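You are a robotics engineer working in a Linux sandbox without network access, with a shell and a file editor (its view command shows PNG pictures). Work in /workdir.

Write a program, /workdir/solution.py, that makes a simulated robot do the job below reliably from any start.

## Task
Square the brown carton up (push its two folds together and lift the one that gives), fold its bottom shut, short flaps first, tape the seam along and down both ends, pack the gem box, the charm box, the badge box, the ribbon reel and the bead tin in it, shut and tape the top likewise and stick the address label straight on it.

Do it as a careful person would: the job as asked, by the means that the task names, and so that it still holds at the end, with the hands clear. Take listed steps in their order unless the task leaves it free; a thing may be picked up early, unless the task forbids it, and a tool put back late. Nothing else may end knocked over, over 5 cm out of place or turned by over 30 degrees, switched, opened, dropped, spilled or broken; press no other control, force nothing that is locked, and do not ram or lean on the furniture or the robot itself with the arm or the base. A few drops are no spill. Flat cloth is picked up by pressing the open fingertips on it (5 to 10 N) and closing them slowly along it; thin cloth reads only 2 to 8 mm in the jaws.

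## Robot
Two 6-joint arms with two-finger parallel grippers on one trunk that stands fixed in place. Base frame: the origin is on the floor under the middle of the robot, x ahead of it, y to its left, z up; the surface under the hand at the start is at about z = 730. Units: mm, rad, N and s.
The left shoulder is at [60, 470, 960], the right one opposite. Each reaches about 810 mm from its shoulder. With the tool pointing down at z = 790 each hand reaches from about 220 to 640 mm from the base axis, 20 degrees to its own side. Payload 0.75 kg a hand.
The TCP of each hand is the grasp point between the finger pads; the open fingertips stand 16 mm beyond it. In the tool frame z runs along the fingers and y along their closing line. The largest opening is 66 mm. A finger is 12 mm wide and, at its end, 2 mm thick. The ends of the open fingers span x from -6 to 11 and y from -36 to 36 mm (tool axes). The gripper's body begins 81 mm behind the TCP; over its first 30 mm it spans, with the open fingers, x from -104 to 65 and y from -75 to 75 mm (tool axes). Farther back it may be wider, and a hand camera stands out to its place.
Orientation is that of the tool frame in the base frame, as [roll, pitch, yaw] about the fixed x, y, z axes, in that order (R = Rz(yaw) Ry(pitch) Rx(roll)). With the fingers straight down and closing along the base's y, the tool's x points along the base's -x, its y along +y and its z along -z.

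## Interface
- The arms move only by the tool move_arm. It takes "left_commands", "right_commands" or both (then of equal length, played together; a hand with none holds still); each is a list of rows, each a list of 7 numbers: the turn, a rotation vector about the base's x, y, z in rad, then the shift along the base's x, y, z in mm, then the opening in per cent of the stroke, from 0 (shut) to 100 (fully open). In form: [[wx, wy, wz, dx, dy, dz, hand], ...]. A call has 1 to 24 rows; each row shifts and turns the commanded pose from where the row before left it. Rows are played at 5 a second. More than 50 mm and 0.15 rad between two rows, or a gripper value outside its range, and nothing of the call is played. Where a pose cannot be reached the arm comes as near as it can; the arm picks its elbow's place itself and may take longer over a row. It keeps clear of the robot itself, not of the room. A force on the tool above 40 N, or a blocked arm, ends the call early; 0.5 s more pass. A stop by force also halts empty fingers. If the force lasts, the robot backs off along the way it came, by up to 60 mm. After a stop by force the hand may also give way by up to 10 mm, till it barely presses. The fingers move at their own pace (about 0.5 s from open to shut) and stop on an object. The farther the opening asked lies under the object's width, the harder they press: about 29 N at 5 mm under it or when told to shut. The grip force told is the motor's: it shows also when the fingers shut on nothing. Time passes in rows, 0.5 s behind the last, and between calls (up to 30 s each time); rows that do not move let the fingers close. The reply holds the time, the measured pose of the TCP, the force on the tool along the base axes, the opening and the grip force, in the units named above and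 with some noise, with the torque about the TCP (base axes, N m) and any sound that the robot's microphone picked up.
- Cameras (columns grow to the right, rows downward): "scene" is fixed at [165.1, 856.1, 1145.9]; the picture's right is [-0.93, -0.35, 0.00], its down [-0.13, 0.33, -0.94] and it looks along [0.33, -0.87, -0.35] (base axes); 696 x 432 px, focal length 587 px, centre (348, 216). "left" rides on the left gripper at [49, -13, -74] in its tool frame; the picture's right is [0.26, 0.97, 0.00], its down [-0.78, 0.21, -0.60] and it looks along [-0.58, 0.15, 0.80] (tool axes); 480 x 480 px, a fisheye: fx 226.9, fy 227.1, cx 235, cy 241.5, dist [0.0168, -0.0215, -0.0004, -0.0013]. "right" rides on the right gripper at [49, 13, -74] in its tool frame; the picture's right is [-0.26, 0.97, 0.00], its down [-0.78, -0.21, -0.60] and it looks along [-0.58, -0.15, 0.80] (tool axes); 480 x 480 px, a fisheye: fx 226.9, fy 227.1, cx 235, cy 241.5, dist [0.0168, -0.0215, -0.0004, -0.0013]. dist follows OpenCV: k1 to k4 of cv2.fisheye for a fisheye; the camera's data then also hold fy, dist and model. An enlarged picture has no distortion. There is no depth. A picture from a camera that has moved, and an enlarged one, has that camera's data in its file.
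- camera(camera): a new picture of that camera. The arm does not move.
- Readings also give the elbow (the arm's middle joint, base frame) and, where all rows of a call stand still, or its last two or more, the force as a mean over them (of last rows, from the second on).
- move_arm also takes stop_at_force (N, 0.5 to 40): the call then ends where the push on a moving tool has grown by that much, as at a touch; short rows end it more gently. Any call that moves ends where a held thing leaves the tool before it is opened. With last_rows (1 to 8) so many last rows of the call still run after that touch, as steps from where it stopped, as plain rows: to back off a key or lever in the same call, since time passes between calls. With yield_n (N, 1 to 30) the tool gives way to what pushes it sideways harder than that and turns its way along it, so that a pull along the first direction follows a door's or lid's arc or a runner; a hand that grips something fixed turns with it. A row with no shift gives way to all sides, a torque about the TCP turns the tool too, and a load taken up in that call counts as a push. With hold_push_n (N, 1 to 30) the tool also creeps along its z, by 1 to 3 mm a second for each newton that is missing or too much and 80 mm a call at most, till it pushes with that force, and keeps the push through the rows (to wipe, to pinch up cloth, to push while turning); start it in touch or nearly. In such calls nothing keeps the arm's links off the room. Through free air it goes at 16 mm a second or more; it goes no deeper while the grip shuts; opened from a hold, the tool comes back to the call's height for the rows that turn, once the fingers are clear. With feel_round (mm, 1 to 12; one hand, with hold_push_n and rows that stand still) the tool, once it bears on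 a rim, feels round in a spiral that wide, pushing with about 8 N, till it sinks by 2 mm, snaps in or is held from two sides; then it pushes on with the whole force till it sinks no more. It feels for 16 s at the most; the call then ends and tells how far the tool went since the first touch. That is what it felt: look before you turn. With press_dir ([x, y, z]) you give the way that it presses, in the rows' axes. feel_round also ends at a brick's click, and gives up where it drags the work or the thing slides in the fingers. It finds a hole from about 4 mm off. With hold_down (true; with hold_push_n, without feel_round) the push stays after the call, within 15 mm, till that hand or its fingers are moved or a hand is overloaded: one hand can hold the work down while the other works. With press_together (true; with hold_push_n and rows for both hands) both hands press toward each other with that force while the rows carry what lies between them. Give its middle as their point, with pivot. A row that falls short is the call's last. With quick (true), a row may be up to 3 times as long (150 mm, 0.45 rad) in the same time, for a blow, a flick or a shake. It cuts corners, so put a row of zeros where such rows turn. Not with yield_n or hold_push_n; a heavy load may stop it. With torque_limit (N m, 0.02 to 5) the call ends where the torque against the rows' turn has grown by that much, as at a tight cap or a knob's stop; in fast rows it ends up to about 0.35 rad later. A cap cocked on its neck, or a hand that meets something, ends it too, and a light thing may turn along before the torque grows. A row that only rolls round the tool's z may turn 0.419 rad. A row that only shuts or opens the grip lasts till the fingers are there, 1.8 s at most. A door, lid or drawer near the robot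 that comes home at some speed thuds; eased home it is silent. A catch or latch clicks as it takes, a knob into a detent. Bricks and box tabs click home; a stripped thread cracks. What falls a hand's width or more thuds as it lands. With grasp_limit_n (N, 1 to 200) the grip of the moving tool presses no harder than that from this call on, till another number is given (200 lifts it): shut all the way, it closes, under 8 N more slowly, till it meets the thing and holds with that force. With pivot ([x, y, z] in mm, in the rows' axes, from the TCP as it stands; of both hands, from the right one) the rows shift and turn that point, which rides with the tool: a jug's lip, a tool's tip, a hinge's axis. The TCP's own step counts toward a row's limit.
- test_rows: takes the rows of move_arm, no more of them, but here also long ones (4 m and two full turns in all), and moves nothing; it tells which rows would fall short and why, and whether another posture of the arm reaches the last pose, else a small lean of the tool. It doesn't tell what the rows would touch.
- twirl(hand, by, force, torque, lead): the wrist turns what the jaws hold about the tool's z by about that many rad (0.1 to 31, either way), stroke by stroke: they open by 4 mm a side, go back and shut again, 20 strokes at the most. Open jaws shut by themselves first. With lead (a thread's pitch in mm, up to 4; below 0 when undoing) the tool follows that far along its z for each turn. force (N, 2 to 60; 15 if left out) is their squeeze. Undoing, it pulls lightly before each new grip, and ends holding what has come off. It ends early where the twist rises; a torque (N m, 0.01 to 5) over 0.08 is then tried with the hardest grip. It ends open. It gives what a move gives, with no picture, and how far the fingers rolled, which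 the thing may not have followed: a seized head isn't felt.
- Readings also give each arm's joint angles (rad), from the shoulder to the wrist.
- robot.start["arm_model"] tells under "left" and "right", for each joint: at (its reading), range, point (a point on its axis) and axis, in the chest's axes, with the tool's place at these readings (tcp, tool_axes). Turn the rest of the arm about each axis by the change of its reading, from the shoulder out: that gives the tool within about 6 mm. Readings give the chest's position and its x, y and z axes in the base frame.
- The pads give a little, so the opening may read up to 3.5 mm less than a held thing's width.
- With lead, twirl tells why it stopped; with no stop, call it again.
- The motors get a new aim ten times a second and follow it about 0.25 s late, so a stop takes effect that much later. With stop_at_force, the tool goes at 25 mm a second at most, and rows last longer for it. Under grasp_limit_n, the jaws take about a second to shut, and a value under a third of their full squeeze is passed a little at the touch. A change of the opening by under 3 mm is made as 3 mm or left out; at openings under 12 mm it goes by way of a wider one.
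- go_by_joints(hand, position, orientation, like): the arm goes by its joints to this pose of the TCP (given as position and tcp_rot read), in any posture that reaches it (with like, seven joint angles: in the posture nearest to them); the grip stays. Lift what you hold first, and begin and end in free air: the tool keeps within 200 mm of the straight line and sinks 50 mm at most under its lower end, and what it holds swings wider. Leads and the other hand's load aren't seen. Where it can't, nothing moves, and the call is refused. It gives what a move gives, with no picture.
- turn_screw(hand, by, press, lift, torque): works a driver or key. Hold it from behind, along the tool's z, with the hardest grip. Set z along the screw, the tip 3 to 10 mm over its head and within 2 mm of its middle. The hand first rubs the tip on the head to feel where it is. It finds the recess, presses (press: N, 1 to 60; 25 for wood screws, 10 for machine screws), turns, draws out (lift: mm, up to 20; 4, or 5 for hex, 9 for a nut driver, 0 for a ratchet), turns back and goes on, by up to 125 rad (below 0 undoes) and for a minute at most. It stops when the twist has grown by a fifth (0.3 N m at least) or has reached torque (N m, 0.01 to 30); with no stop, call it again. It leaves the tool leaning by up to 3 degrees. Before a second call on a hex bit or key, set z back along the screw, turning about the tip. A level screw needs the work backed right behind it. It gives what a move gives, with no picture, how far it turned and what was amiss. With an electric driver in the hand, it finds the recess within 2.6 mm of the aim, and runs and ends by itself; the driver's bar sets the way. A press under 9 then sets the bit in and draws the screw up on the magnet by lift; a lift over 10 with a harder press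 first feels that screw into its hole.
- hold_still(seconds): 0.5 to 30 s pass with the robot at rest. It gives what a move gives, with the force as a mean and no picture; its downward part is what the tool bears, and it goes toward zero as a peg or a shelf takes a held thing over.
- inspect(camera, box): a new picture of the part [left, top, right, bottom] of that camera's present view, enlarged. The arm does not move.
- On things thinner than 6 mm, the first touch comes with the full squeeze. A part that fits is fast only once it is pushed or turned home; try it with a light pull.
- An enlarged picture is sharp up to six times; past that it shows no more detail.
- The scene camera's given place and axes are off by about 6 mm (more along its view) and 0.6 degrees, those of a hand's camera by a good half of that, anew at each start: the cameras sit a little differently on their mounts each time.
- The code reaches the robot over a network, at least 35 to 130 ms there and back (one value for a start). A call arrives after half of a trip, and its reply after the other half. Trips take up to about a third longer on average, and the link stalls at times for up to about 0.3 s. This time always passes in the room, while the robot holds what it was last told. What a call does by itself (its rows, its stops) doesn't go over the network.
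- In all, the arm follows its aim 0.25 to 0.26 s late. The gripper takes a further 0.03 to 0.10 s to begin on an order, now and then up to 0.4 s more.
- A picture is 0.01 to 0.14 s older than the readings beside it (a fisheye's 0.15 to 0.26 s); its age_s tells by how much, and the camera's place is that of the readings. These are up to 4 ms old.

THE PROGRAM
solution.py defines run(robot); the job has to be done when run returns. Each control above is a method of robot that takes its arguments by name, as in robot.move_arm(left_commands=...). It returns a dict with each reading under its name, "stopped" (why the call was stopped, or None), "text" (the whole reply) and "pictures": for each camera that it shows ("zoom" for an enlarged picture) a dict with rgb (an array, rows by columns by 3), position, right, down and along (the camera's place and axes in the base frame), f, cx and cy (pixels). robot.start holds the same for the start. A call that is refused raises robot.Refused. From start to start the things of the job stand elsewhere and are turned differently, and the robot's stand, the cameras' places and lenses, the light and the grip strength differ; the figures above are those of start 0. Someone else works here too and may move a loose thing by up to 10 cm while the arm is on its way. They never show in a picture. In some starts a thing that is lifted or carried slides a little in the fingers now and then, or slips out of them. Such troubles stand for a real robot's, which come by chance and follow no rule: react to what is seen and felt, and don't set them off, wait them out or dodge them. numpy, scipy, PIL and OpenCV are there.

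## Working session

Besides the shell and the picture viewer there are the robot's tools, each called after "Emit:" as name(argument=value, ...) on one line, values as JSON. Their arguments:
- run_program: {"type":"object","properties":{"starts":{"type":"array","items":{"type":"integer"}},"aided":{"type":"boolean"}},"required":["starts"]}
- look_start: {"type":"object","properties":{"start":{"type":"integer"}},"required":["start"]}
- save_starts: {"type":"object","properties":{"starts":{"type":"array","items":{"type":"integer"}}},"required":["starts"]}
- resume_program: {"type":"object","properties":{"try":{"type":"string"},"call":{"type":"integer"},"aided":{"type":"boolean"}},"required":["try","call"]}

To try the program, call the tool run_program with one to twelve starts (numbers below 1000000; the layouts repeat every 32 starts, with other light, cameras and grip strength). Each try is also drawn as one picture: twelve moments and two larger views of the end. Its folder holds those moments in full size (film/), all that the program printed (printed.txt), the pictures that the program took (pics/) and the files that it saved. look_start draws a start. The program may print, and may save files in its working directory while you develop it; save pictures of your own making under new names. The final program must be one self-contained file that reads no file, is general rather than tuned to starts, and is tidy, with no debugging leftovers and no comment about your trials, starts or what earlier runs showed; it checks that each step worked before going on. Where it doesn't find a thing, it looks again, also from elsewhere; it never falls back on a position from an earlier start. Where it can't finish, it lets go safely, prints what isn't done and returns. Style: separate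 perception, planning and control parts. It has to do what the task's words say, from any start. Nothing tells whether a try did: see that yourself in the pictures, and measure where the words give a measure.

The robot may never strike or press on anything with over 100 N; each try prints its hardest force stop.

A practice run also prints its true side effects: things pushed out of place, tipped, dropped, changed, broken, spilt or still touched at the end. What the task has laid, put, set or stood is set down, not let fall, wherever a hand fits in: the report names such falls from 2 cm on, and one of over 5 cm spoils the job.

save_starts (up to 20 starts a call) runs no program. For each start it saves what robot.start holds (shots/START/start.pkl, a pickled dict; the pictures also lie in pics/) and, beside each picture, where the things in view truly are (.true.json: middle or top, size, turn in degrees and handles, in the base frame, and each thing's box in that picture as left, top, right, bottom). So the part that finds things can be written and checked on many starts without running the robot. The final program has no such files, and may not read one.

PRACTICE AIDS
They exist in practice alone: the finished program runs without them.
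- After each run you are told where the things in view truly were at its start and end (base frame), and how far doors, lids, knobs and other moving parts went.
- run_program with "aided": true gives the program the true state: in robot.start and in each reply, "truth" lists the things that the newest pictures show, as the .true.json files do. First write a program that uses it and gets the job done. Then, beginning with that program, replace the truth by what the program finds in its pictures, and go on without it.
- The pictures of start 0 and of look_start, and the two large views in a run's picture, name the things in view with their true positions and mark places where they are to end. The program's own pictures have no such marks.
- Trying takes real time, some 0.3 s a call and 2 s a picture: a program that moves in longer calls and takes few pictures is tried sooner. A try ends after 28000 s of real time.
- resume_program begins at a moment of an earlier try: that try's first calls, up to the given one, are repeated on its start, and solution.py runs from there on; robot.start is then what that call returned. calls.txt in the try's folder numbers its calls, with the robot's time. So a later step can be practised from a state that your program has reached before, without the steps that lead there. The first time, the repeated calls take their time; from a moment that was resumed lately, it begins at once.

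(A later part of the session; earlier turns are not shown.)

View /workdir/runs/105_start230/film.png

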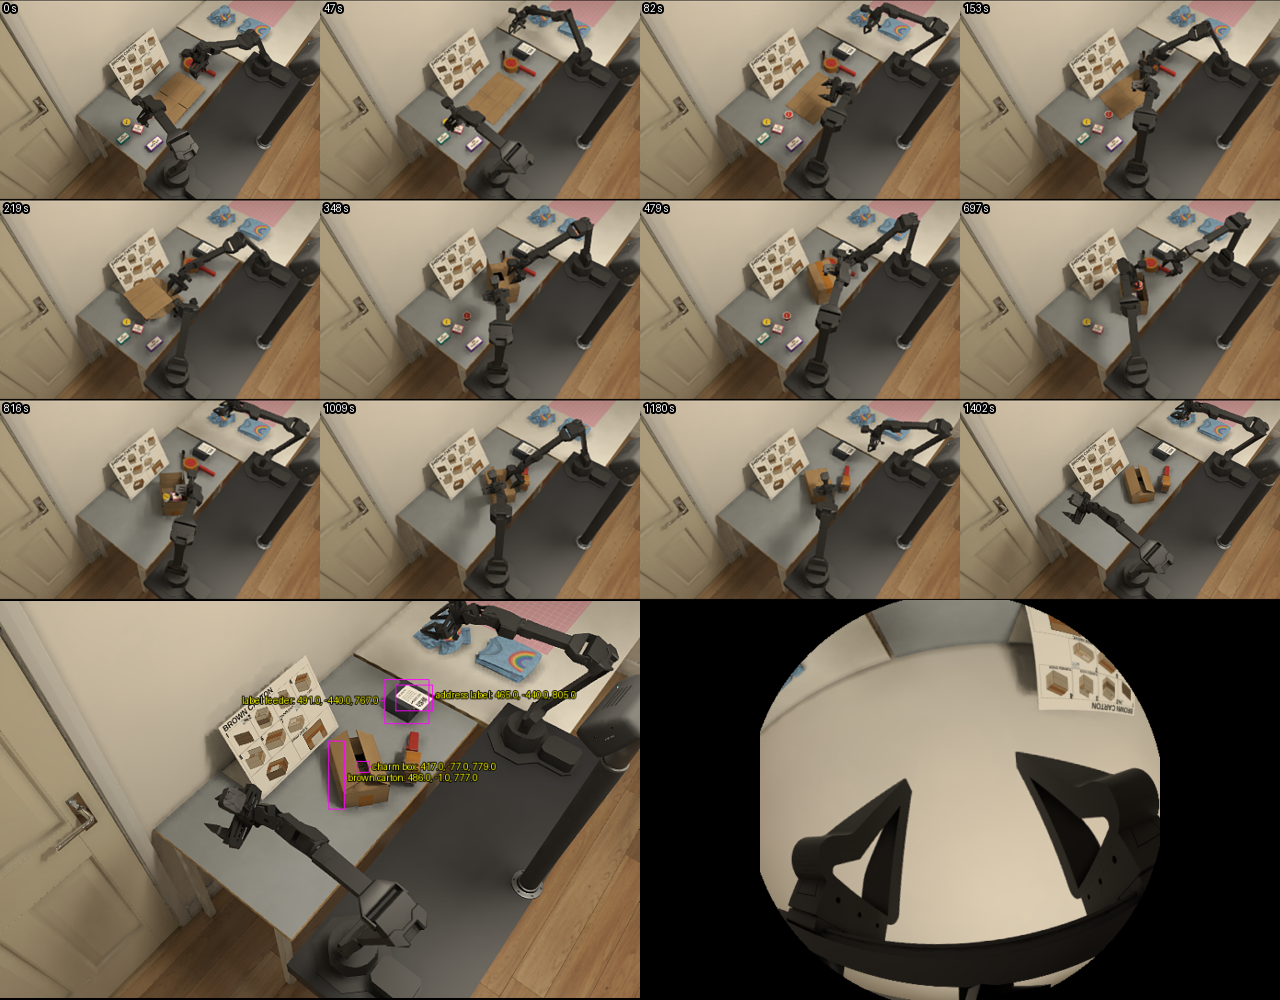

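View /workdir/runs/105_start234/film.png

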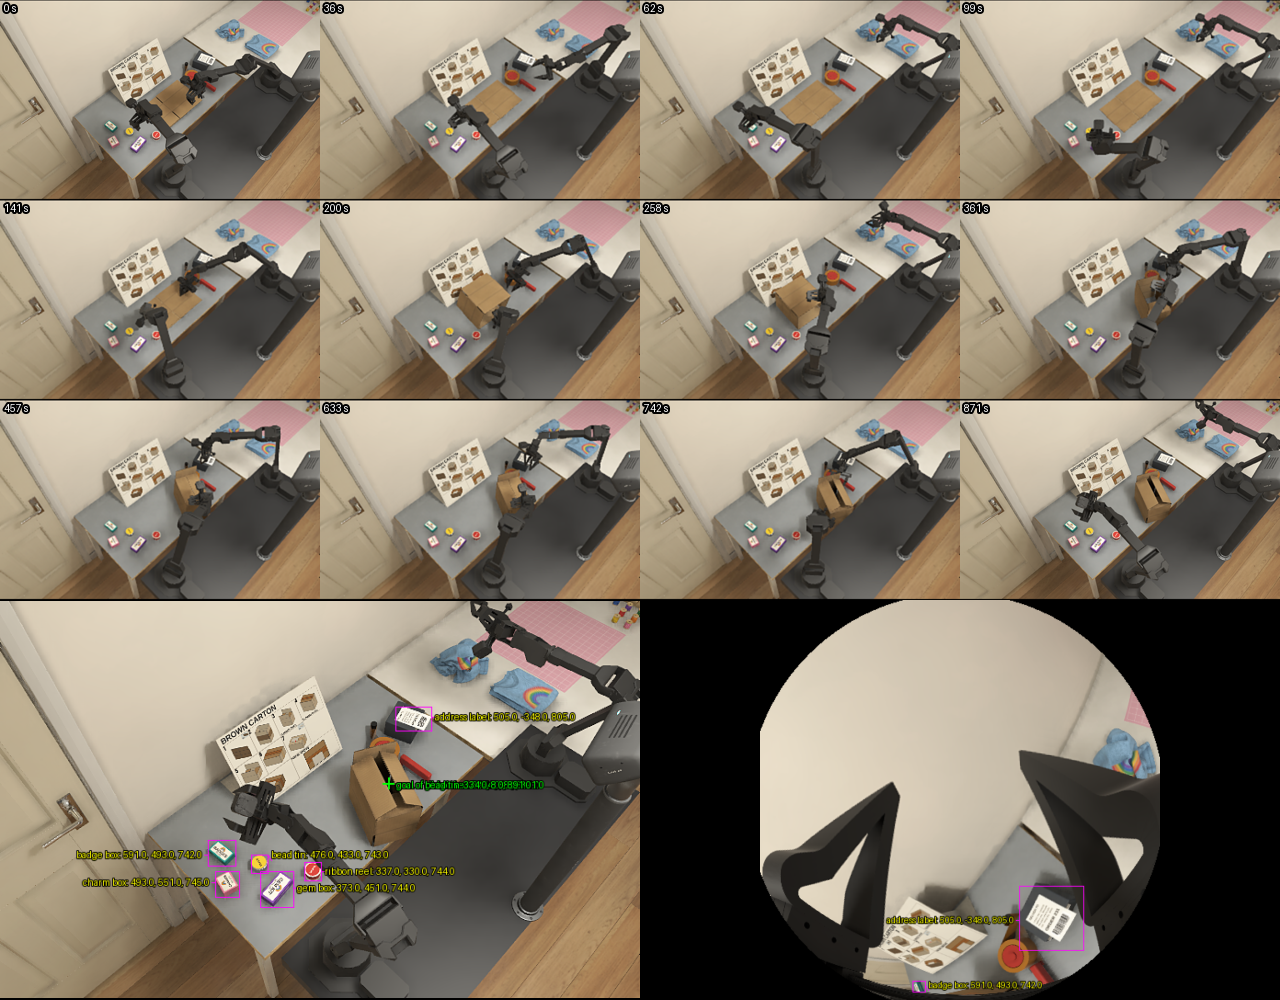

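View /workdir/runs/105_start241/film.png

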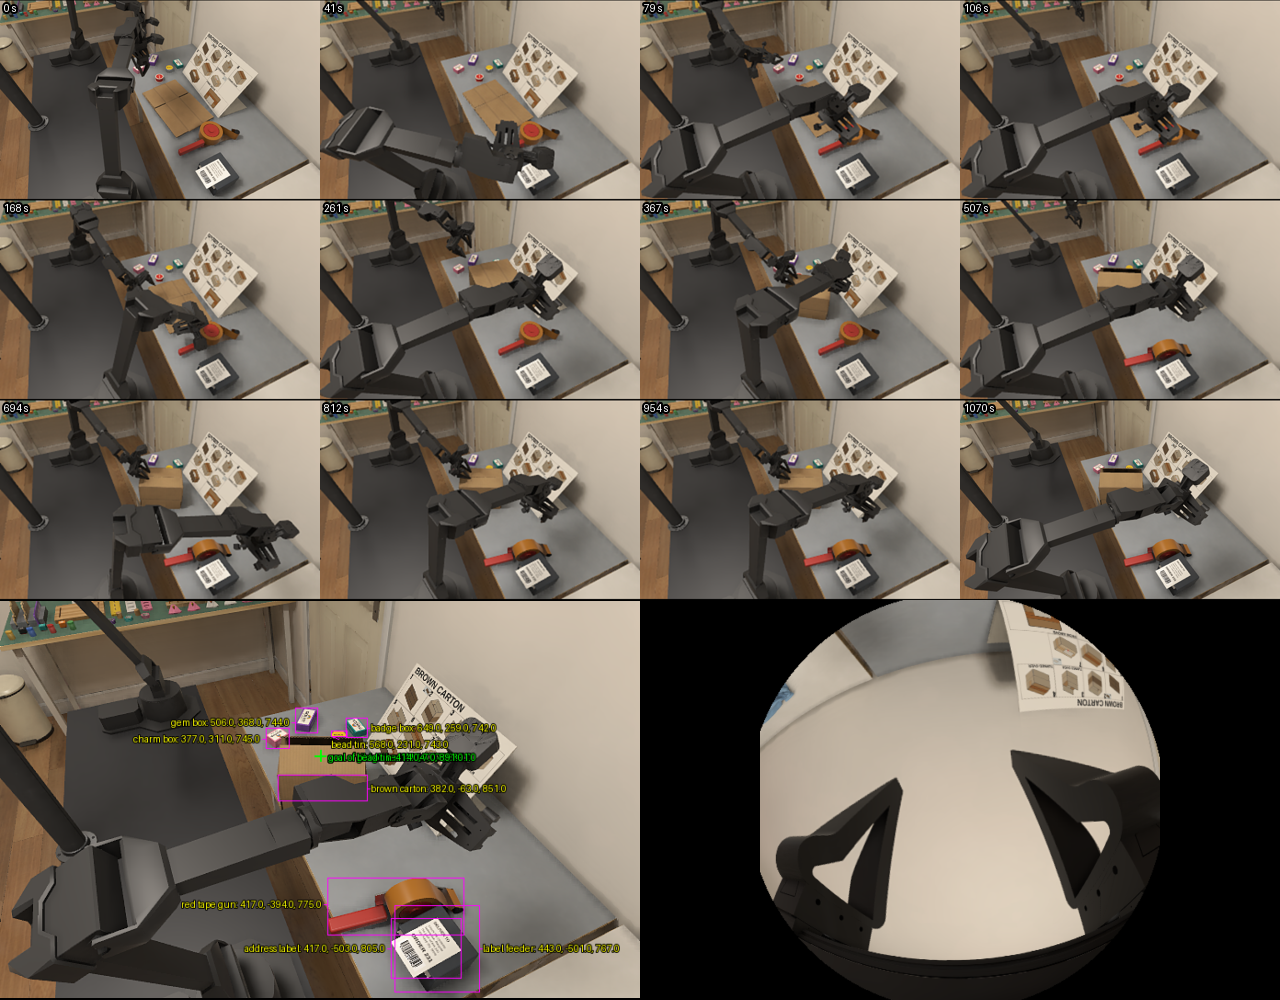

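```bash
cd /workdir; sed -n 393,440p solution.py; sed -n 1224,1300p solution.py; sed -n 2275,2378p solution.py
```

```text
class Gun(Thing):
    """The tape gun. Its axes lie in its middle, with x toward its head and z along the axis of its roll.
    It belongs at `home`; it is `astray` from being taken till it has been put back there."""
    name, colour, hub, shares = 'tape gun', 'orange', vec(35.5, 9.5, 53), (0.6, 0.35)
    home, astray, missed_at = None, False, ()
    MIDDLE, ROLL, ROLLER = shift(0, 0, 29), shift(35.5, 9.5, 0), vec(141.5, -50.5, 0)
    BODY = [drum(56, (-29, 29), ROLL), block((-154, 0), (-29, -6), (-15, 15)), block((70, 154), (-63, -5), (-29, 29))]

    def parts_at(self, G):
        return {'red': [drum(37.5, (23.8, 24), G @ self.ROLL), block((-153, -23), (-27, -8), (-12, 12), G)]}

    def parts(self, x):
        return self.parts_at(on_table(*x) @ self.MIDDLE)

    def own_solids(self):
        return self.BODY

    def solids(self):
        return [s.moved(self.T @ self.MIDDLE) for s in self.BODY]


class Label(Thing):
    """The address label on its feeder, with x along its length. It is held at the place HELD of that axis."""
    name, colour, hub, size, shares = 'address label', 'white', vec(0, 0, 75), 90, (0.65, 0.65)
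    HALF, HELD = vec(57, 38), -40.0
    half, laid = 1, False

    def parts_at(self, L):
        return {'white': [block(*np.outer(self.HALF, (-1, 1)), (-0.2, 0), L)]}

    def parts(self, x):
        return self.parts_at(on_table(*x) @ shift(self.hub))

    def drooping(self, L, droop):
        """Its free part, bent down by so many degrees in all."""
        piece, T, solids = (self.HALF[0] - self.HELD) / 3, L @ shift(self.HELD, 0, 0), []
        for share in (0.5, 0.35, 0.15):
            T = T @ pose(ry(share * droop))
            solids.append(block((0, piece), self.HALF[1] * vec(-1, 1), (-0.2, 0), T))
            T = T @ shift(piece, 0, 0)
        return solids

    def own_solids(self):
        return self.drooping(np.eye(4), 20)

    def solids(self):
        """The feeder, and the end of the label that stands out from it."""
        return [block((-33, 86), (-60, 60), (0, 75), self.T), block((-57, -33), (-38, 38), (70, 76), self.T)]

def side_hold_pose(K, up):
    """The shut left hand on the far half of the top, out of the gun's way."""
    return K @ tip_at(rz(37) @ frame((0, sn(45), -cs(45)), (-1, 0, 0)), (-10, -50, TOP + up), (-4, 0, 16))


ASIDES = 0, -8, 8, -16, 16
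GUN_TOE = 3.0  # degrees by which the gun turns in the grip when it bears on the carton
GUN_HELD = inv(pose(frame((sn(50), 0, -cs(50)), (0, -1, 0)), (-48, -17.5, -9)))


def roller_pose(K, held, s, z, lean, leeway=0):
    """The hand that holds the gun with the middle of its roller over a place of the seam; it leans otherwise by
    up to `leeway` degrees where the arm is too short."""
    a, b = vec(-sn(lean), 0, -cs(lean)), vec(-cs(lean), 0, sn(lean))
    T = K @ pose(rz(GUN_TOE) @ np.column_stack([a, b, np.cross(a, b)]), (s, 0, TOP + z)) @ shift(-Gun.ROLLER) @ inv(held)
    too_far = np.linalg.norm(drawn_back(T, HAND_LEN)[:3, 3] - shoulder('right')) > 596
    return roller_pose(K, held, s, z, lean - np.sign(s), leeway - 1) if too_far and leeway else T


# the roller's way: along the seam, above the top, and the gun's lean
UP_FAR_END = ((-160, 20, 25), (-150, -20, 5), (-140, -48, 0), (-124, -48, 0), (-124, -12, 2))
ONTO_TOP = ((-134, -12, 5), (-134, 24, 22), (-100, 24, 22), (-100, 12, 22))
OFF_TOP = ((114, 12, 42), (120, 16, 48), (128, 12, 56), (130, 0, 62), (130, -10, 65))
DOWN_NEAR_END = ((124, -10, 65), (124, -32, 62), (124, -46, 57))
OFF_NEAR_END = ((148, -10, 50), (135, 40, 40))


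def handle_path(G, aside=0.0, back=0.0, tilt=40.0):
    """The right hand's way down to the handle of a gun that lies at G."""
    grip = pose(frame((sn(tilt), 0, -cs(tilt)), (0, -1, 0)), (-48 - back, aside - 17.5, -7))
    return [G @ Gun.MIDDLE @ shift(x, 0, z) @ grip for x, z in ((-20, 100), (-15, 50), (-15, 4), (0, 0))]


def gun_taking(gun, solids):
    """How far aside of the handle the hand comes down, as it may where the room is tight; and the margin."""
    options = [aside for aside in ASIDES if aside not in gun.missed_at[-2:]]
    return choose(options, lambda aside: [margin('right', handle_path(gun.T, aside), solids)], 12)


def gun_place(gun, solids):
    """Where to lay the gun down: at its home, or a little aside where the room is tight."""

    def margins(G):
        yield margin('right', handle_path(G), solids)
        yield clearance(apply(G @ Gun.MIDDLE, points_of(Gun.BODY)), solids) + 3

    return choose([gun.home @ shift(0, aside, 0) for aside in ASIDES], margins, 12)[0]


def gun_dragging(gun, G, solids):
    """The way down to any part of the handle that is free, and up from there once the gun has been drawn to G."""

    def way(roll, sway, *grip):
        path = handle_path(gun.T, *grip) + handle_path(G, *grip)[::-1]
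        return [above(T, abs(sway) / 4) @ pose(rx(sway) @ rz(roll)) for T in path]

    grips = by_cost([(0, 0), (180, 0.5)], around(0, 12, 12, 2), around(0, 8, 8), around(44, 44, 22, 0.3), around(15, 15, 15, 0.3))
    margins = lambda path: [3 * margin('right', path) - 40, clearance(swept(path, hand_points(48)), solids)]
    return choose(itertools.starmap(way, grips), margins, 12)[0]


def shutting_margins(world, K, rise, open_ends):
    """How well the flaps can be shut and taped where the carton has its middle at K; the short ones turn it a little."""
    body = block((-114, 114), (-79, 79), (-rise, ON_FLAPS), K)
    solids = world.solids(world.carton)
    yield K[0, 3] - world.edge - 78
    yield clearance(body.points(), solids) - 4 * open_ends
    later = K @ pose(rz(open_ends * (-6 if rise == ON_FLAPS else -3)))
    rolling = [roller_pose(later, GUN_HELD, *p, 6) for p in UP_FAR_END + ONTO_TOP + OFF_TOP + DOWN_NEAR_END + OFF_NEAR_END]
    with_gun = np.vstack([hand_points(20), apply(GUN_HELD, points_of(Gun.BODY))])
    yield margin('right', rolling, world.solids(world.carton, world.gun), with_gun)
    shut = block((-114, 114), (-79, 79), (-rise, TOP), later)
    yield gun_taking(world.gun, [shut, *world.label.solids()])[1] + 3
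    for side in SIDE if open_ends else ():
        yield margin(side, short_flap_path(K, side)[::2] + [end_pose(K, side, 15, -30), *short_flap_exit(K, side)], solids)
    yield margin('left', anvil_path(K) + [far_flap_pose(K, 0, 25), hold_pose(K, 0)], solids)


def drag_gun(crew, G):
    """Draw the gun along the table to G."""
    gun = crew.world.gun
    path = gun_dragging(gun, G, crew.world.solids(gun))
    crew.fly('right', *path)
    crew.move(right=path[1:4], grip={'right': 48}, step=15)
    crew.fingers(right=0)
    crew.move(right=[above(T, 4) for T in path[3:5]], step=6, turn=0.04)
    crew.fingers(right=48)
    crew.move(right=path[5:], step=15)
    gun.put(G)
    crew.find(gun, GUN_OUTLOOK)


def take_gun(crew):
    """Take the gun by its handle. It is lifted in a light grip, so that it droops till the handle rests on the hand."""
    world, arm, gun = crew.world, crew.arm['right'], crew.world.gun
    crew.find(gun, GUN_OUTLOOK)
    solids = world.solids(gun)
    if gap(handle_path(gun.T)[-1], handle_path(gun.home)[-1])[0] > 30:
        if gun_taking(gun, solids)[1] < -3:
            drag_gun(crew, gun_place(gun, solids))
        elif not gun.astray:
            gun.home = gun.T
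    aside = gun_taking(gun, solids)[0]
    path = handle_path(gun.T, aside)
    crew.fly('right', *path)
    gun.missed_at += (aside,)
    crew.move(right=path[1:3], grip={'right': STROKE}, step=15)
    if crew.update(gun, crew.look('right')) > 8:
        gun.missed_at = ()
        raise Stuck('the tape gun was moved')
    gun.astray = True
    crew.move(right=path[3], step=15)
    crew.settle('right')
    crew.fingers(right=0)
    if not 12 < arm.width < 26:
        raise Stuck('the handle was missed')
    gun.missed_at = ()
    gun.put(gun_place(gun, solids))
    crew.hold('right', gun, GUN_HELD, handle_path(gun.T)[-1], 5.0)
    with crew.light_grip('right', 20):
        crew.move(right=above(path[-1], 200), step=15)


def tape_seam(crew):
    """Run the gun up the far end, along the seam and down the near end, while the left hand holds the carton."""
    world, carton = crew.world, crew.world.carton
    crew.update(carton, *(crew.look_at('right', carton.centre, 300, 45, turn) for turn in (-30, 30)))
    if carton.bends[2:].min() < 75:
        raise Stuck('a long flap has come up')
    persist(crew, take_gun, sides=('right',))
    K, arm = carton.K, crew.arm['right']
    crew.fly('right', *(roller_pose(K, GUN_HELD, *p, 10) for p in UP_FAR_END + ONTO_TOP + OFF_TOP + DOWN_NEAR_END + OFF_NEAR_END))
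    held = crew.in_hand('right', world.gun, GUN_HELD)

    def roll(path, force=(0, 0, 0), step=5):
        """Tells whether tape was heard to come off the roll."""
        crew.move(right=[roller_pose(K, held, *p, 10) for p in path], push={'right': along(K, *force)}, step=step)
        lag = apply(inv(K) @ arm.at @ held, Gun.ROLLER) - apply(inv(K) @ arm.goal @ held, Gun.ROLLER)
        if arm.width < 10 or np.linalg.norm(lag) > 35:
            raise Stuck('the tape gun has caught')
        return 'rip' in crew.reply['text']

    hold = crew.arm['left'].goal
    crew.move(hold, push={'left': (0, 0, -17)})
    roll(UP_FAR_END[:3], step=15)
    crew.settle('right')
    roll(UP_FAR_END[3:4], (7.5, 0, 0))
    roll(UP_FAR_END[4:], (7.5, 0, 0))
    roll(ONTO_TOP[:3], step=6)
    roll(ONTO_TOP[3:], (0, 0, -9), step=3)
    roll([(-45, 12, 22)], (0, 0, -9))
    crew.move(hold)
    crew.move([above(hold, 30), left_on_top(K, 150, -110, 65)], step=15, grip={'left': 0})
    if carton.rise == ON_FLAPS:  # let go, the empty carton swings a little under the roller
        K = K @ pose(rz(2.5), (-45, 0, 0)) @ shift(45, 0, 0)
    for s in (0, 50, 100):
        roll([(s, 12, 26 + s / 10)], (0, 0, -9))
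    crew.fly('left', side_hold_pose(K @ shift(0, -20, 0), 50), side_hold_pose(K, 0))
    crew.move(side_hold_pose(K, 15), step=15)
    crew.move(side_hold_pose(K, -1), push={'left': (0, 0, -15)}, step=5)
    roll(OFF_TOP[:1], (0, 0, -9), step=3)
    roll(OFF_TOP[1:], step=4)
    s, z, lean = DOWN_NEAR_END[0]
    for higher in (0, 7, 14):
        if roll([(s, z + higher, lean)], (-8, 0, 0), step=2):
            break
    for stroke in (DOWN_NEAR_END[1:], DOWN_NEAR_END[1::-1]):
        roll(stroke, (-8, 0, 0))
    roll(OFF_TOP[-1:], step=8)
    roll(OFF_NEAR_END, step=10)
    crew.move(side_hold_pose(K, -1))
    crew.move([side_hold_pose(K, 30), drawn_back(side_hold_pose(K, 50), 60)], step=15)
    crew.rest('left')
    crew.put_back('right')
    world.gun.astray = carton.sure = False


def taped(crew):
    """Look whether tape lies all along the seam and down both ends."""
    carton, views = crew.find_carton(), []
```

```bash
cd /workdir; grep -n "^class \|^def \|^    def " solution.py | sed -n '/class Arm/,/def square/p' | tr '\n' ';' | cut -c1-4000; echo; awk '/^class Crew/,/^def survey/' solution.py | head -330; head -c 500 runs/105_start234/calls.txt; ls runs/105_start234/pics | tail -70 | tr '\n' ' '
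```

```text
1582:class Arm:;1586:    def __init__(self, side, rig):;1595:    def read(self):;1600:    def q(self):;1606:    def at(self):;1611:    def goal(self):;1615:    def lag(self):;1619:    def width(self):;1623:    def busy(self):;1627:    def points(self):;1631:    def place(self, view):;1636:    def assume(self, commanded):;1644:    def give(self, q, force):;1652:    def order(self, q, force):;1659:class Rig:;1662:    def __init__(self, robot):;1666:    def _play(self, orders, **options):;1690:    def _broke_off(self, part):;1699:    def move(self, left=None, right=None, grip=None, push=None, step=35.0, turn=0.11):;1723:    def settle(self, *sides, within=1.0):;1743:    def fingers(self, **openings):;1749:    def light_grip(self, side, force):;1758:    def wait(self, seconds):;1761:    def jump(self, side, q):;1772:    def swing(self, side, stops, pace=1.0):;1800:    def look(self, side):;1821:class Crew(Rig):;1824:    def __init__(self, robot):;1828:    def obstacles(self, side, *without):;1833:    def go(self, side, q, *without):;1837:    def fly(self, side, *path):;1849:    def rest(self, side):;1855:    def look(self, side):;1861:    def look_at(self, side, target, distance, rise, turn=0.0):;1868:    def survey(self):;1897:    def seek(self, thing):;1909:    def find(self, thing, *outlooks):;1921:    def find_carton(self):;1930:    def update(self, thing, *views):;1937:    def hold(self, side, thing, held, taken_at, weight=0.0):;1943:    def let_go(self, side, T=None):;1950:    def in_hand(self, side, thing, held):;1959:    def put_back(self, side):;1968:    def back_off(self, sides):;1996:    def clear_away(self):;2004:    def height(self, side, T):;2009:    def touch(self, side, T):;2019:def both(make):;2023:def along(K, *force):;2027:def persist(crew, step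, *args, sides=tuple(SIDE)):;2039:def drag_flat(crew, spot):;2055:def pin_ledge(crew, C):;2071:def open_folds(crew):;2093:def square_carton(crew):;

class Crew(Rig):
    """The two arms among the things on the table."""

    def __init__(self, robot):
        super().__init__(robot)
        self.world = World()

    def obstacles(self, side, *without):
        mate = self.arm[other(side)]
        carried = [s.moved(mate.at @ mate.held) for s in mate.holds.own_solids()] if mate.holds else []
        return self.world.solids(*without) + [self.world.top, forearm(mate.side, mate.q + mate.offsets), *hand_solids(mate.at), *carried]

    def go(self, side, q, *without):
        arm = self.arm[side]
        self.swing(side, route(side, arm.aim + arm.offsets, q, self.obstacles(side, *without), arm.points))

    def fly(self, side, *path):
        """Bring a hand to the beginning of a path, in a posture from which it can follow the rest."""
        arm = self.arm[side]
        q = best_posture(side, path, arm.aim + arm.offsets)[0]
        if q is None:
            raise Stuck('the %s hand cannot reach its place' % side)
        mate = self.arm[other(side)]
        if mate.idle and clearance(swept(path, arm.points), hand_solids(mate.at)) < 30:
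            self.rest(mate.side)
        self.go(side, q)
        arm.idle, arm.way_out = False, None

    def rest(self, side):
        arm = self.arm[side]
        if np.abs(arm.aim + arm.offsets - REST)[:3].max() > 0.05:
            self.go(side, np.r_[REST[:3], arm.aim[3], 0.5 * np.sign(arm.aim[4]), arm.aim[5]])
        arm.idle = True

    def look(self, side):
        view = super().look(side)
        if self.arm[side].camera is not None:
            view.screens = [self.world.aisle] + hand_solids(self.arm[other(side)].at)
        return view

    def look_at(self, side, target, distance, rise, turn=0.0):
        arm = self.arm[side]
        arm.grip = arm.grip if arm.holds else 100.0
        self.fly(side, outlook(side, target, distance, rise, turn, self.obstacles(side), arm.points))
        arm.idle = True
        return self.look(side)

    def survey(self):
        """Look the table over, learn from that how the arms and cameras truly stand, and find everything."""
        self.wait(1.0)
        self.go('left', REST)
        views = []
        for side in ('right', 'left'):
            mirror = vec(1, SIDE[side], 1)
            for eye, target, roll in SURVEY:
                self.go(side, joints_for(side, aimed(side, eye * mirror, (*target, 750) * mirror, roll * SIDE[side]), REST))
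                views.append(self.look(side))
            self.go(side, REST)
        found, marks, rays = calibrate(views)
        if rays < 500:
            raise Stuck('the cameras see too little to be calibrated')
        for side, arm in self.arm.items():
            arm.offsets, arm.camera = found[side]
            arm.white = table_white([v for v in views if v.side == side])
        for v in views:
            self.arm[v.side].place(v)
        world = self.world
        world.table, world.edge, world.board = TABLE, table_edge(views), board_solid(marks)
        missing = [thing for thing in world.loose if not sighted(thing, views, world)]
        for thing in missing:
            self.seek(thing)
        world.table = np.median([thing.x[3] for thing in world.loose])
        for thing in world.loose:
            thing.x[3] = (thing.x[3] + world.table) / 2
        world.gun.home = world.gun.T

    def seek(self, thing):
        """Look for a thing all over the table, with the hands that are free."""
        views = []
        places = [(self.world.edge + x, y) for y in range(-540, 541, 180) for x in (110, 290)]
        for place in sorted([*places, thing.hint], key=lambda p: np.linalg.norm(np.subtract(p, thing.hint))):
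            side = 'left' if place[1] >= 0 else 'right'
            if not self.arm[side].busy:
                views.append(self.look_at(side, vec(*place, TABLE), 330, 65))
                if sighted(thing, views[-4:], self.world):
                    return
        raise Stuck('the %s is nowhere to be seen' % thing.name)

    def find(self, thing, *outlooks):
        """Look at a thing from some outlooks (hand, distance, rise, turn) till it is seen where it was expected."""
        for _ in range(4):
            thing.x[3], expected = self.world.table, thing.centre
            views = [self.look_at(side, expected, *outlook_) for side, *outlook_ in outlooks]
            if not sighted(thing, views, self.world):
                self.seek(thing)
            elif np.linalg.norm(thing.centre - expected) < 0.25 * thing.size:
                thing.doubts, thing.sure = (), True
                return views
        raise Stuck('the %s cannot be made out' % thing.name)

    def find_carton(self):
        """The carton, looked at anew unless nothing has happened to it since the last time."""
        carton = self.world.carton
        if not carton.sure:
            for arm in self.arm.values():
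                arm.idle = not arm.busy
            self.find(carton, *((other(s) if self.arm[s].holds else s, *rest) for s, *rest in CARTON_OUTLOOKS))
        return carton

    def update(self, thing, *views):
        """Make sure that a thing is still about where it was; tells how far it has moved."""
        expected = thing.centre
        if not sighted(thing, views, self.world, False):
            raise Stuck('the %s is not where it was' % thing.name)
        return np.linalg.norm(thing.centre - expected)

    def hold(self, side, thing, held, taken_at, weight=0.0):
        """Take note that a hand holds a thing, and of the pose in which it can put it back."""
        arm = self.arm[side]
        arm.holds, arm.held, arm.taken_at, arm.weight = thing, held, taken_at, weight
        arm.load, thing.in_hand = apply(held, points_of(thing.own_solids())), True

    def let_go(self, side, T=None):
        arm = self.arm[side]
        if T is not None:
            arm.holds.put(T)
        arm.holds.in_hand = False
        arm.holds, arm.load, arm.weight = None, np.zeros((0, 3)), 0.0

    def in_hand(self, side, thing, held):
        """See how a thing sits in a hand."""
        if self.arm[side].width < 10:
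            raise Stuck('the %s has slipped out' % thing.name)
        held = seen_in_hand(thing, super().look(side), held)
        if held is None:
            raise Stuck('the %s sits askew in the fingers' % thing.name)
        return held

    def put_back(self, side):
        arm = self.arm[side]
        place = arm.taken_at
        self.fly(side, above(place, 120), place)
        self.move(**{side: above(place, 2)}, step=15)
        self.fingers(**{side: STROKE})
        self.let_go(side)
        self.move(**{side: [drawn_back(above(place, 2), 20), above(drawn_back(place, 20), 80)]}, step=15)

    def back_off(self, sides):
        """Take some hands off the work, with what they hold put back."""
        self.world.carton.sure = False
        with contextlib.suppress(Stuck):
            self.move(**{side: self.arm[side].at for side in sides}, step=10)
        for side in sides:
            arm = self.arm[side]
            if arm.holds is self.world.label:
                return
            if arm.holds and arm.width < 10:
                self.let_go(side)
            if not arm.holds:
                with contextlib.suppress(Stuck):
                    self.fingers(**{side: min(arm.width + 15, STROKE)})
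        for side in sides:
            arm = self.arm[side]
            if not arm.idle:
                ways = arm.way_out, above(drawn_back(arm.goal, 40), 70), above(arm.goal, 40), drawn_back(arm.goal, 60)
                for way_out in (way for way in ways if way is not None):
                    with contextlib.suppress(Stuck):
                        self.move(**{side: way_out}, step=15)
                        break
        for side in sorted(sides, key=lambda s: self.arm[s].busy):
            with contextlib.suppress(Stuck, self.robot.Refused):
                if self.arm[side].holds:
                    self.put_back(side)
                self.rest(side)

    def clear_away(self):
        """Leave both hands empty and away from the work."""
        for side, arm in self.arm.items():
            with contextlib.suppress(Stuck, self.robot.Refused):
                if arm.holds:
                    self.put_back(side)
                self.rest(side)

    def height(self, side, T):
        """How much higher the fingertips are than in the pose T."""
        tips = np.vstack(finger_points(self.arm[side].width))
        return apply(self.arm[side].at, tips)[:, 2].min() - apply(T, tips)[:, 2].min()

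    def touch(self, side, T):
        """Set the fingertips down on what lies under the pose T; tells how much higher than there it is."""
        self.move(**{side: above(T, 12)})
        self.move(**{side: above(T, 9)})
        self.settle(side)
        self.move(**{side: above(T, -3)}, step=3)
        return self.height(side, T)


# ---------------------------------------------------------------- the job
def both(make):
    return {side: make(side) for side in SIDE}


def along(K, *force):
    return K[:3, :3] @ force


def persist(crew, step, *args, sides=tuple(SIDE)):
    """Do a step; where it goes wrong, back off and begin it anew."""
    for tries_left in range(3, -1, -1):
        try:
            return step(crew, *args)
        except (Stuck, crew.robot.Refused) as trouble:
            print('%s; backing off' % trouble)
            crew.back_off(sides)
            if not tries_left:
                raise


def drag_flat(crew, spot):
    """Slide the flat carton under the fingertips of both hands."""
    carton = crew.world.carton
    C = carton.T
    for side in SIDE:
        crew.fly(side, drag_pose(C, side, 60), drag_pose(C, side, 0), drag_pose(spot, side, 0))
    carton.expect(np.r_[spot[:2, 3], yaw_of(spot), carton.x[3:]])
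    crew.move(**both(lambda s: drag_pose(C, s, 15)), grip=both(lambda s: 0))
    crew.move(**both(lambda s: drag_pose(C, s, -4)), step=6)
    crew.move(**both(lambda s: drag_pose(spot, s, -4)), step=12, turn=0.05)
    crew.move(**both(lambda s: drag_pose(spot, s, 60)))
    for item in crew.world.items:
        if clearance(points_of(item.solids()), carton.solids()) < 3:
            crew.find(item, ('left', 280, 65))


def pin_ledge(crew, C):
    """Nudge the end of the upper layer with the left fingertips, and press them on the lower one; tells their pose."""
    level, up = crew.touch('left', ledge_pose(C @ shift(8, 0, 0), 4)) + 4 - 2 * BOARD, 3
    place = lambda inward, height: ledge_pose(C @ shift(inward, 0, 0), level + height)
    for inward in (5, 10, 15):
        crew.move([place(inward, 14), place(inward - 16, 14), place(inward - 16, up), place(inward - 12, up)], step=8)
        crew.settle('left')
        crew.move([place(inward - 1, up), place(inward, -1)], step=3)
        crew.move([place(inward, -1)] * 3, push={'left': along(C, 1, 0, -19)})
        height = crew.height('left', place(inward, 0))
        if -1.8 < height < 2:
            return place(inward, 0)
        up -= 2 * np.sign(height)
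    raise Stuck('the lower layer was not felt')


def open_folds(crew):
    """Pin the lower layer, push the far fold toward the near one and lead it up and over till the creases give."""
    carton = crew.world.carton
    C, wall = carton.T, min(carton.wall, 58)
    crew.fly('right', above(fold_pose(C, wall, 32), 70), *(fold_pose(C, a) for a in (wall, 90, 132)))
    crew.fly('left', *ledge_way_out(C)[::-1], ledge_pose(C, 0))
    crew.move(ledge_way_out(C)[0], above(fold_pose(C, wall, 32), 20), grip={'left': 0, 'right': 40})
    crew.move(right=fold_pose(C, wall, 32), step=8)
    crew.settle('right')
    pin = pin_ledge(crew, C)
    carton.expect(*(np.r_[carton.x[:4], a, OPEN, 0] for a in (87, 70, 50, 25)))
    arc = lambda a, b, step: [fold_pose(C, w) for w in np.linspace(a, b, 2 + int(abs(b - a) / step))]
    crew.move(right=fold_pose(C, wall), step=4)
    crew.move(right=arc(wall, 134, 4))
    for _ in range(2):
        crew.move(right=arc(134, 58, 7) + arc(58, 134, 7), step=15)
        crew.wait(5)
    crew.move(right=arc(134, 58, 7), step=15)
    crew.move(above(pin, 8), fold_pose(C, 58, 10))
    crew.move(ledge_way_out(C), [above(fold_pose(C, 58, 60), height) for height in (20, 60)])


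def square_carton(crew):
    for attempt in range(6):
        carton = crew.find_carton()
        if carton.wall > 82 - 2 * attempt:
            return
        spot = squaring_spot(crew.world) if carton.wall < 10 and attempt != 3 else None
        if spot is None:
            open_folds(crew)
        else:
            drag_flat(crew, spot)
    raise Stuck('the carton does not stay square')


def take_flap(crew, side, path):
    """Grip an open flap at the second pose of a path."""
    crew.rest(other(side))
    crew.fly(side, *path)
    crew.move(**{side: path[0]}, grip={side: 40})
    crew.move(**{side: path[1]}, step=15)
    crew.settle(side, within=2)
    crew.fingers(**{side: 0})
    if not 1 < crew.arm[side].width < 8:
        raise Stuck('the flap was missed')


def carry_carton(crew, K, rise):
    """Take the carton by a flap and stand it with its middle at K; with things in it, it is only slid."""
    carton = crew.world.carton
    side, path = carrying(crew.world, K, 2 if crew.world.packed else 15, [s for s in SIDE if not crew.arm[s].holds])
    take_flap(crew, side, path)
    carton.expect(carton.standing(K, rise, carton.bends if carton.rise else OPEN))
    crew.move(**{side: path[2:-2]}, step=15, turn=0.08)
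    crew.move(**{side: above(path[-2], -2)}, step=6)
    crew.fingers(**{side: 40})
    crew.move(**{side: path[-1]}, step=15)


def lead_carton(crew, way, end, rise):
    """Take the carton between both hands and lead it along a way, after which its middle is at `end`."""
    carton, hands, middles = crew.world.carton, way.hands, way.middles
    squeeze = lambda K: both(lambda s: along(K @ CLAMP, -8 * SIDE[s], 0, 0))
    for side in SIDE:
        crew.fly(side, drawn_back(hands[side][0], 55), *hands[side])
    carton.expect(carton.standing(end, rise, carton.bends if rise == carton.rise else OPEN))
    crew.fingers(left=STROKE, right=STROKE)
    crew.move(**both(lambda s: drawn_back(hands[s][0], 15)), step=15)
    crew.settle(*SIDE, within=2)
    crew.move(**both(lambda s: hands[s][0]), step=5)
    crew.move(**both(lambda s: [hands[s][0]] * 3), push=squeeze(middles[0]))
    crew.move(**both(lambda s: above(hands[s][0], way.lift)), push=squeeze(middles[0]), step=5)
    for k in range(1, len(middles), 3):
        crew.move(**both(lambda s: [above(T, way.lift) for T in hands[s][k:k + 3]]), push=squeeze(middles[k + 2]), step=15, turn=0.08)
    crew.move(**both(lambda s: above(hands[s][-1], -2)), push=squeeze(middles[-1]), step=5)
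    crew.move(**both(lambda s: [above(hands[s][-1], -2)] * 3))
    crew.move(**both(lambda s: above(drawn_back(hands[s][-1], 20), -10)), step=5)
    crew.move(**both(lambda s: drawn_back(hands[s][-1], 55)), step=15)


1 1.6 s hold_still
2 2.3 s go_by_joints
3 3.5 s move_arm
4 4.3 s go_by_joints
5 7.5 s move_arm
6 8.6 s hold_still
7 8.6 s camera
8 10.2 s move_arm
9 11.3 s hold_still
10 11.4 s camera
11 13.4 s move_arm
12 14.4 s hold_still
13 14.5 s camera
14 16.3 s move_arm
15 17.4 s hold_still
16 17.4 s camera
17 19.9 s move_arm
18 20.9 s hold_still
19 21.0 s camera
20 23.9 s move_arm
21 25.0 s hold_still
22 25.0 s camera
23 27.4 s move_arm
24 28.5 s hold_still
25 28.6 s camera
26 30.2 s move_arm
27 31.2 s ho208_right.json 208_right.png 224_left.json 224_left.png 227_right.json 227_right.png 231_right.json 231_right.png 234_left.json 234_left.png 237_left.json 237_left.png 240_left.json 240_left.png 243_right.json 243_right.png 256_left.json 256_left.png 261_right.json 261_right.png 289_right.json 289_right.png 292_right.json 292_right.png 296_right.json 296_right.png 300_right.json 300_right.png 312_right.json 312_right.png 336_left.json 336_left.png 339_right.json 339_right.png 368_right.json 368_right.png 371_right.json 371_right.png 380_left.json 380_left.png 383_right.json 383_right.png 411_right.json 411_right.png 415_right.json 415_right.png 418_right.json 418_right.png 422_right.json 422_right.png 433_right.json 433_right.png 458_left.json 458_left.png 461_right.json 461_right.png 483_left.json 483_left.png 486_right.json 486_right.png 514_right.json 514_right.png 517_right.json 517_right.png 520_right.json 520_right.png 524_right.json 524_right.png 534_right.json 534_right.png 
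```

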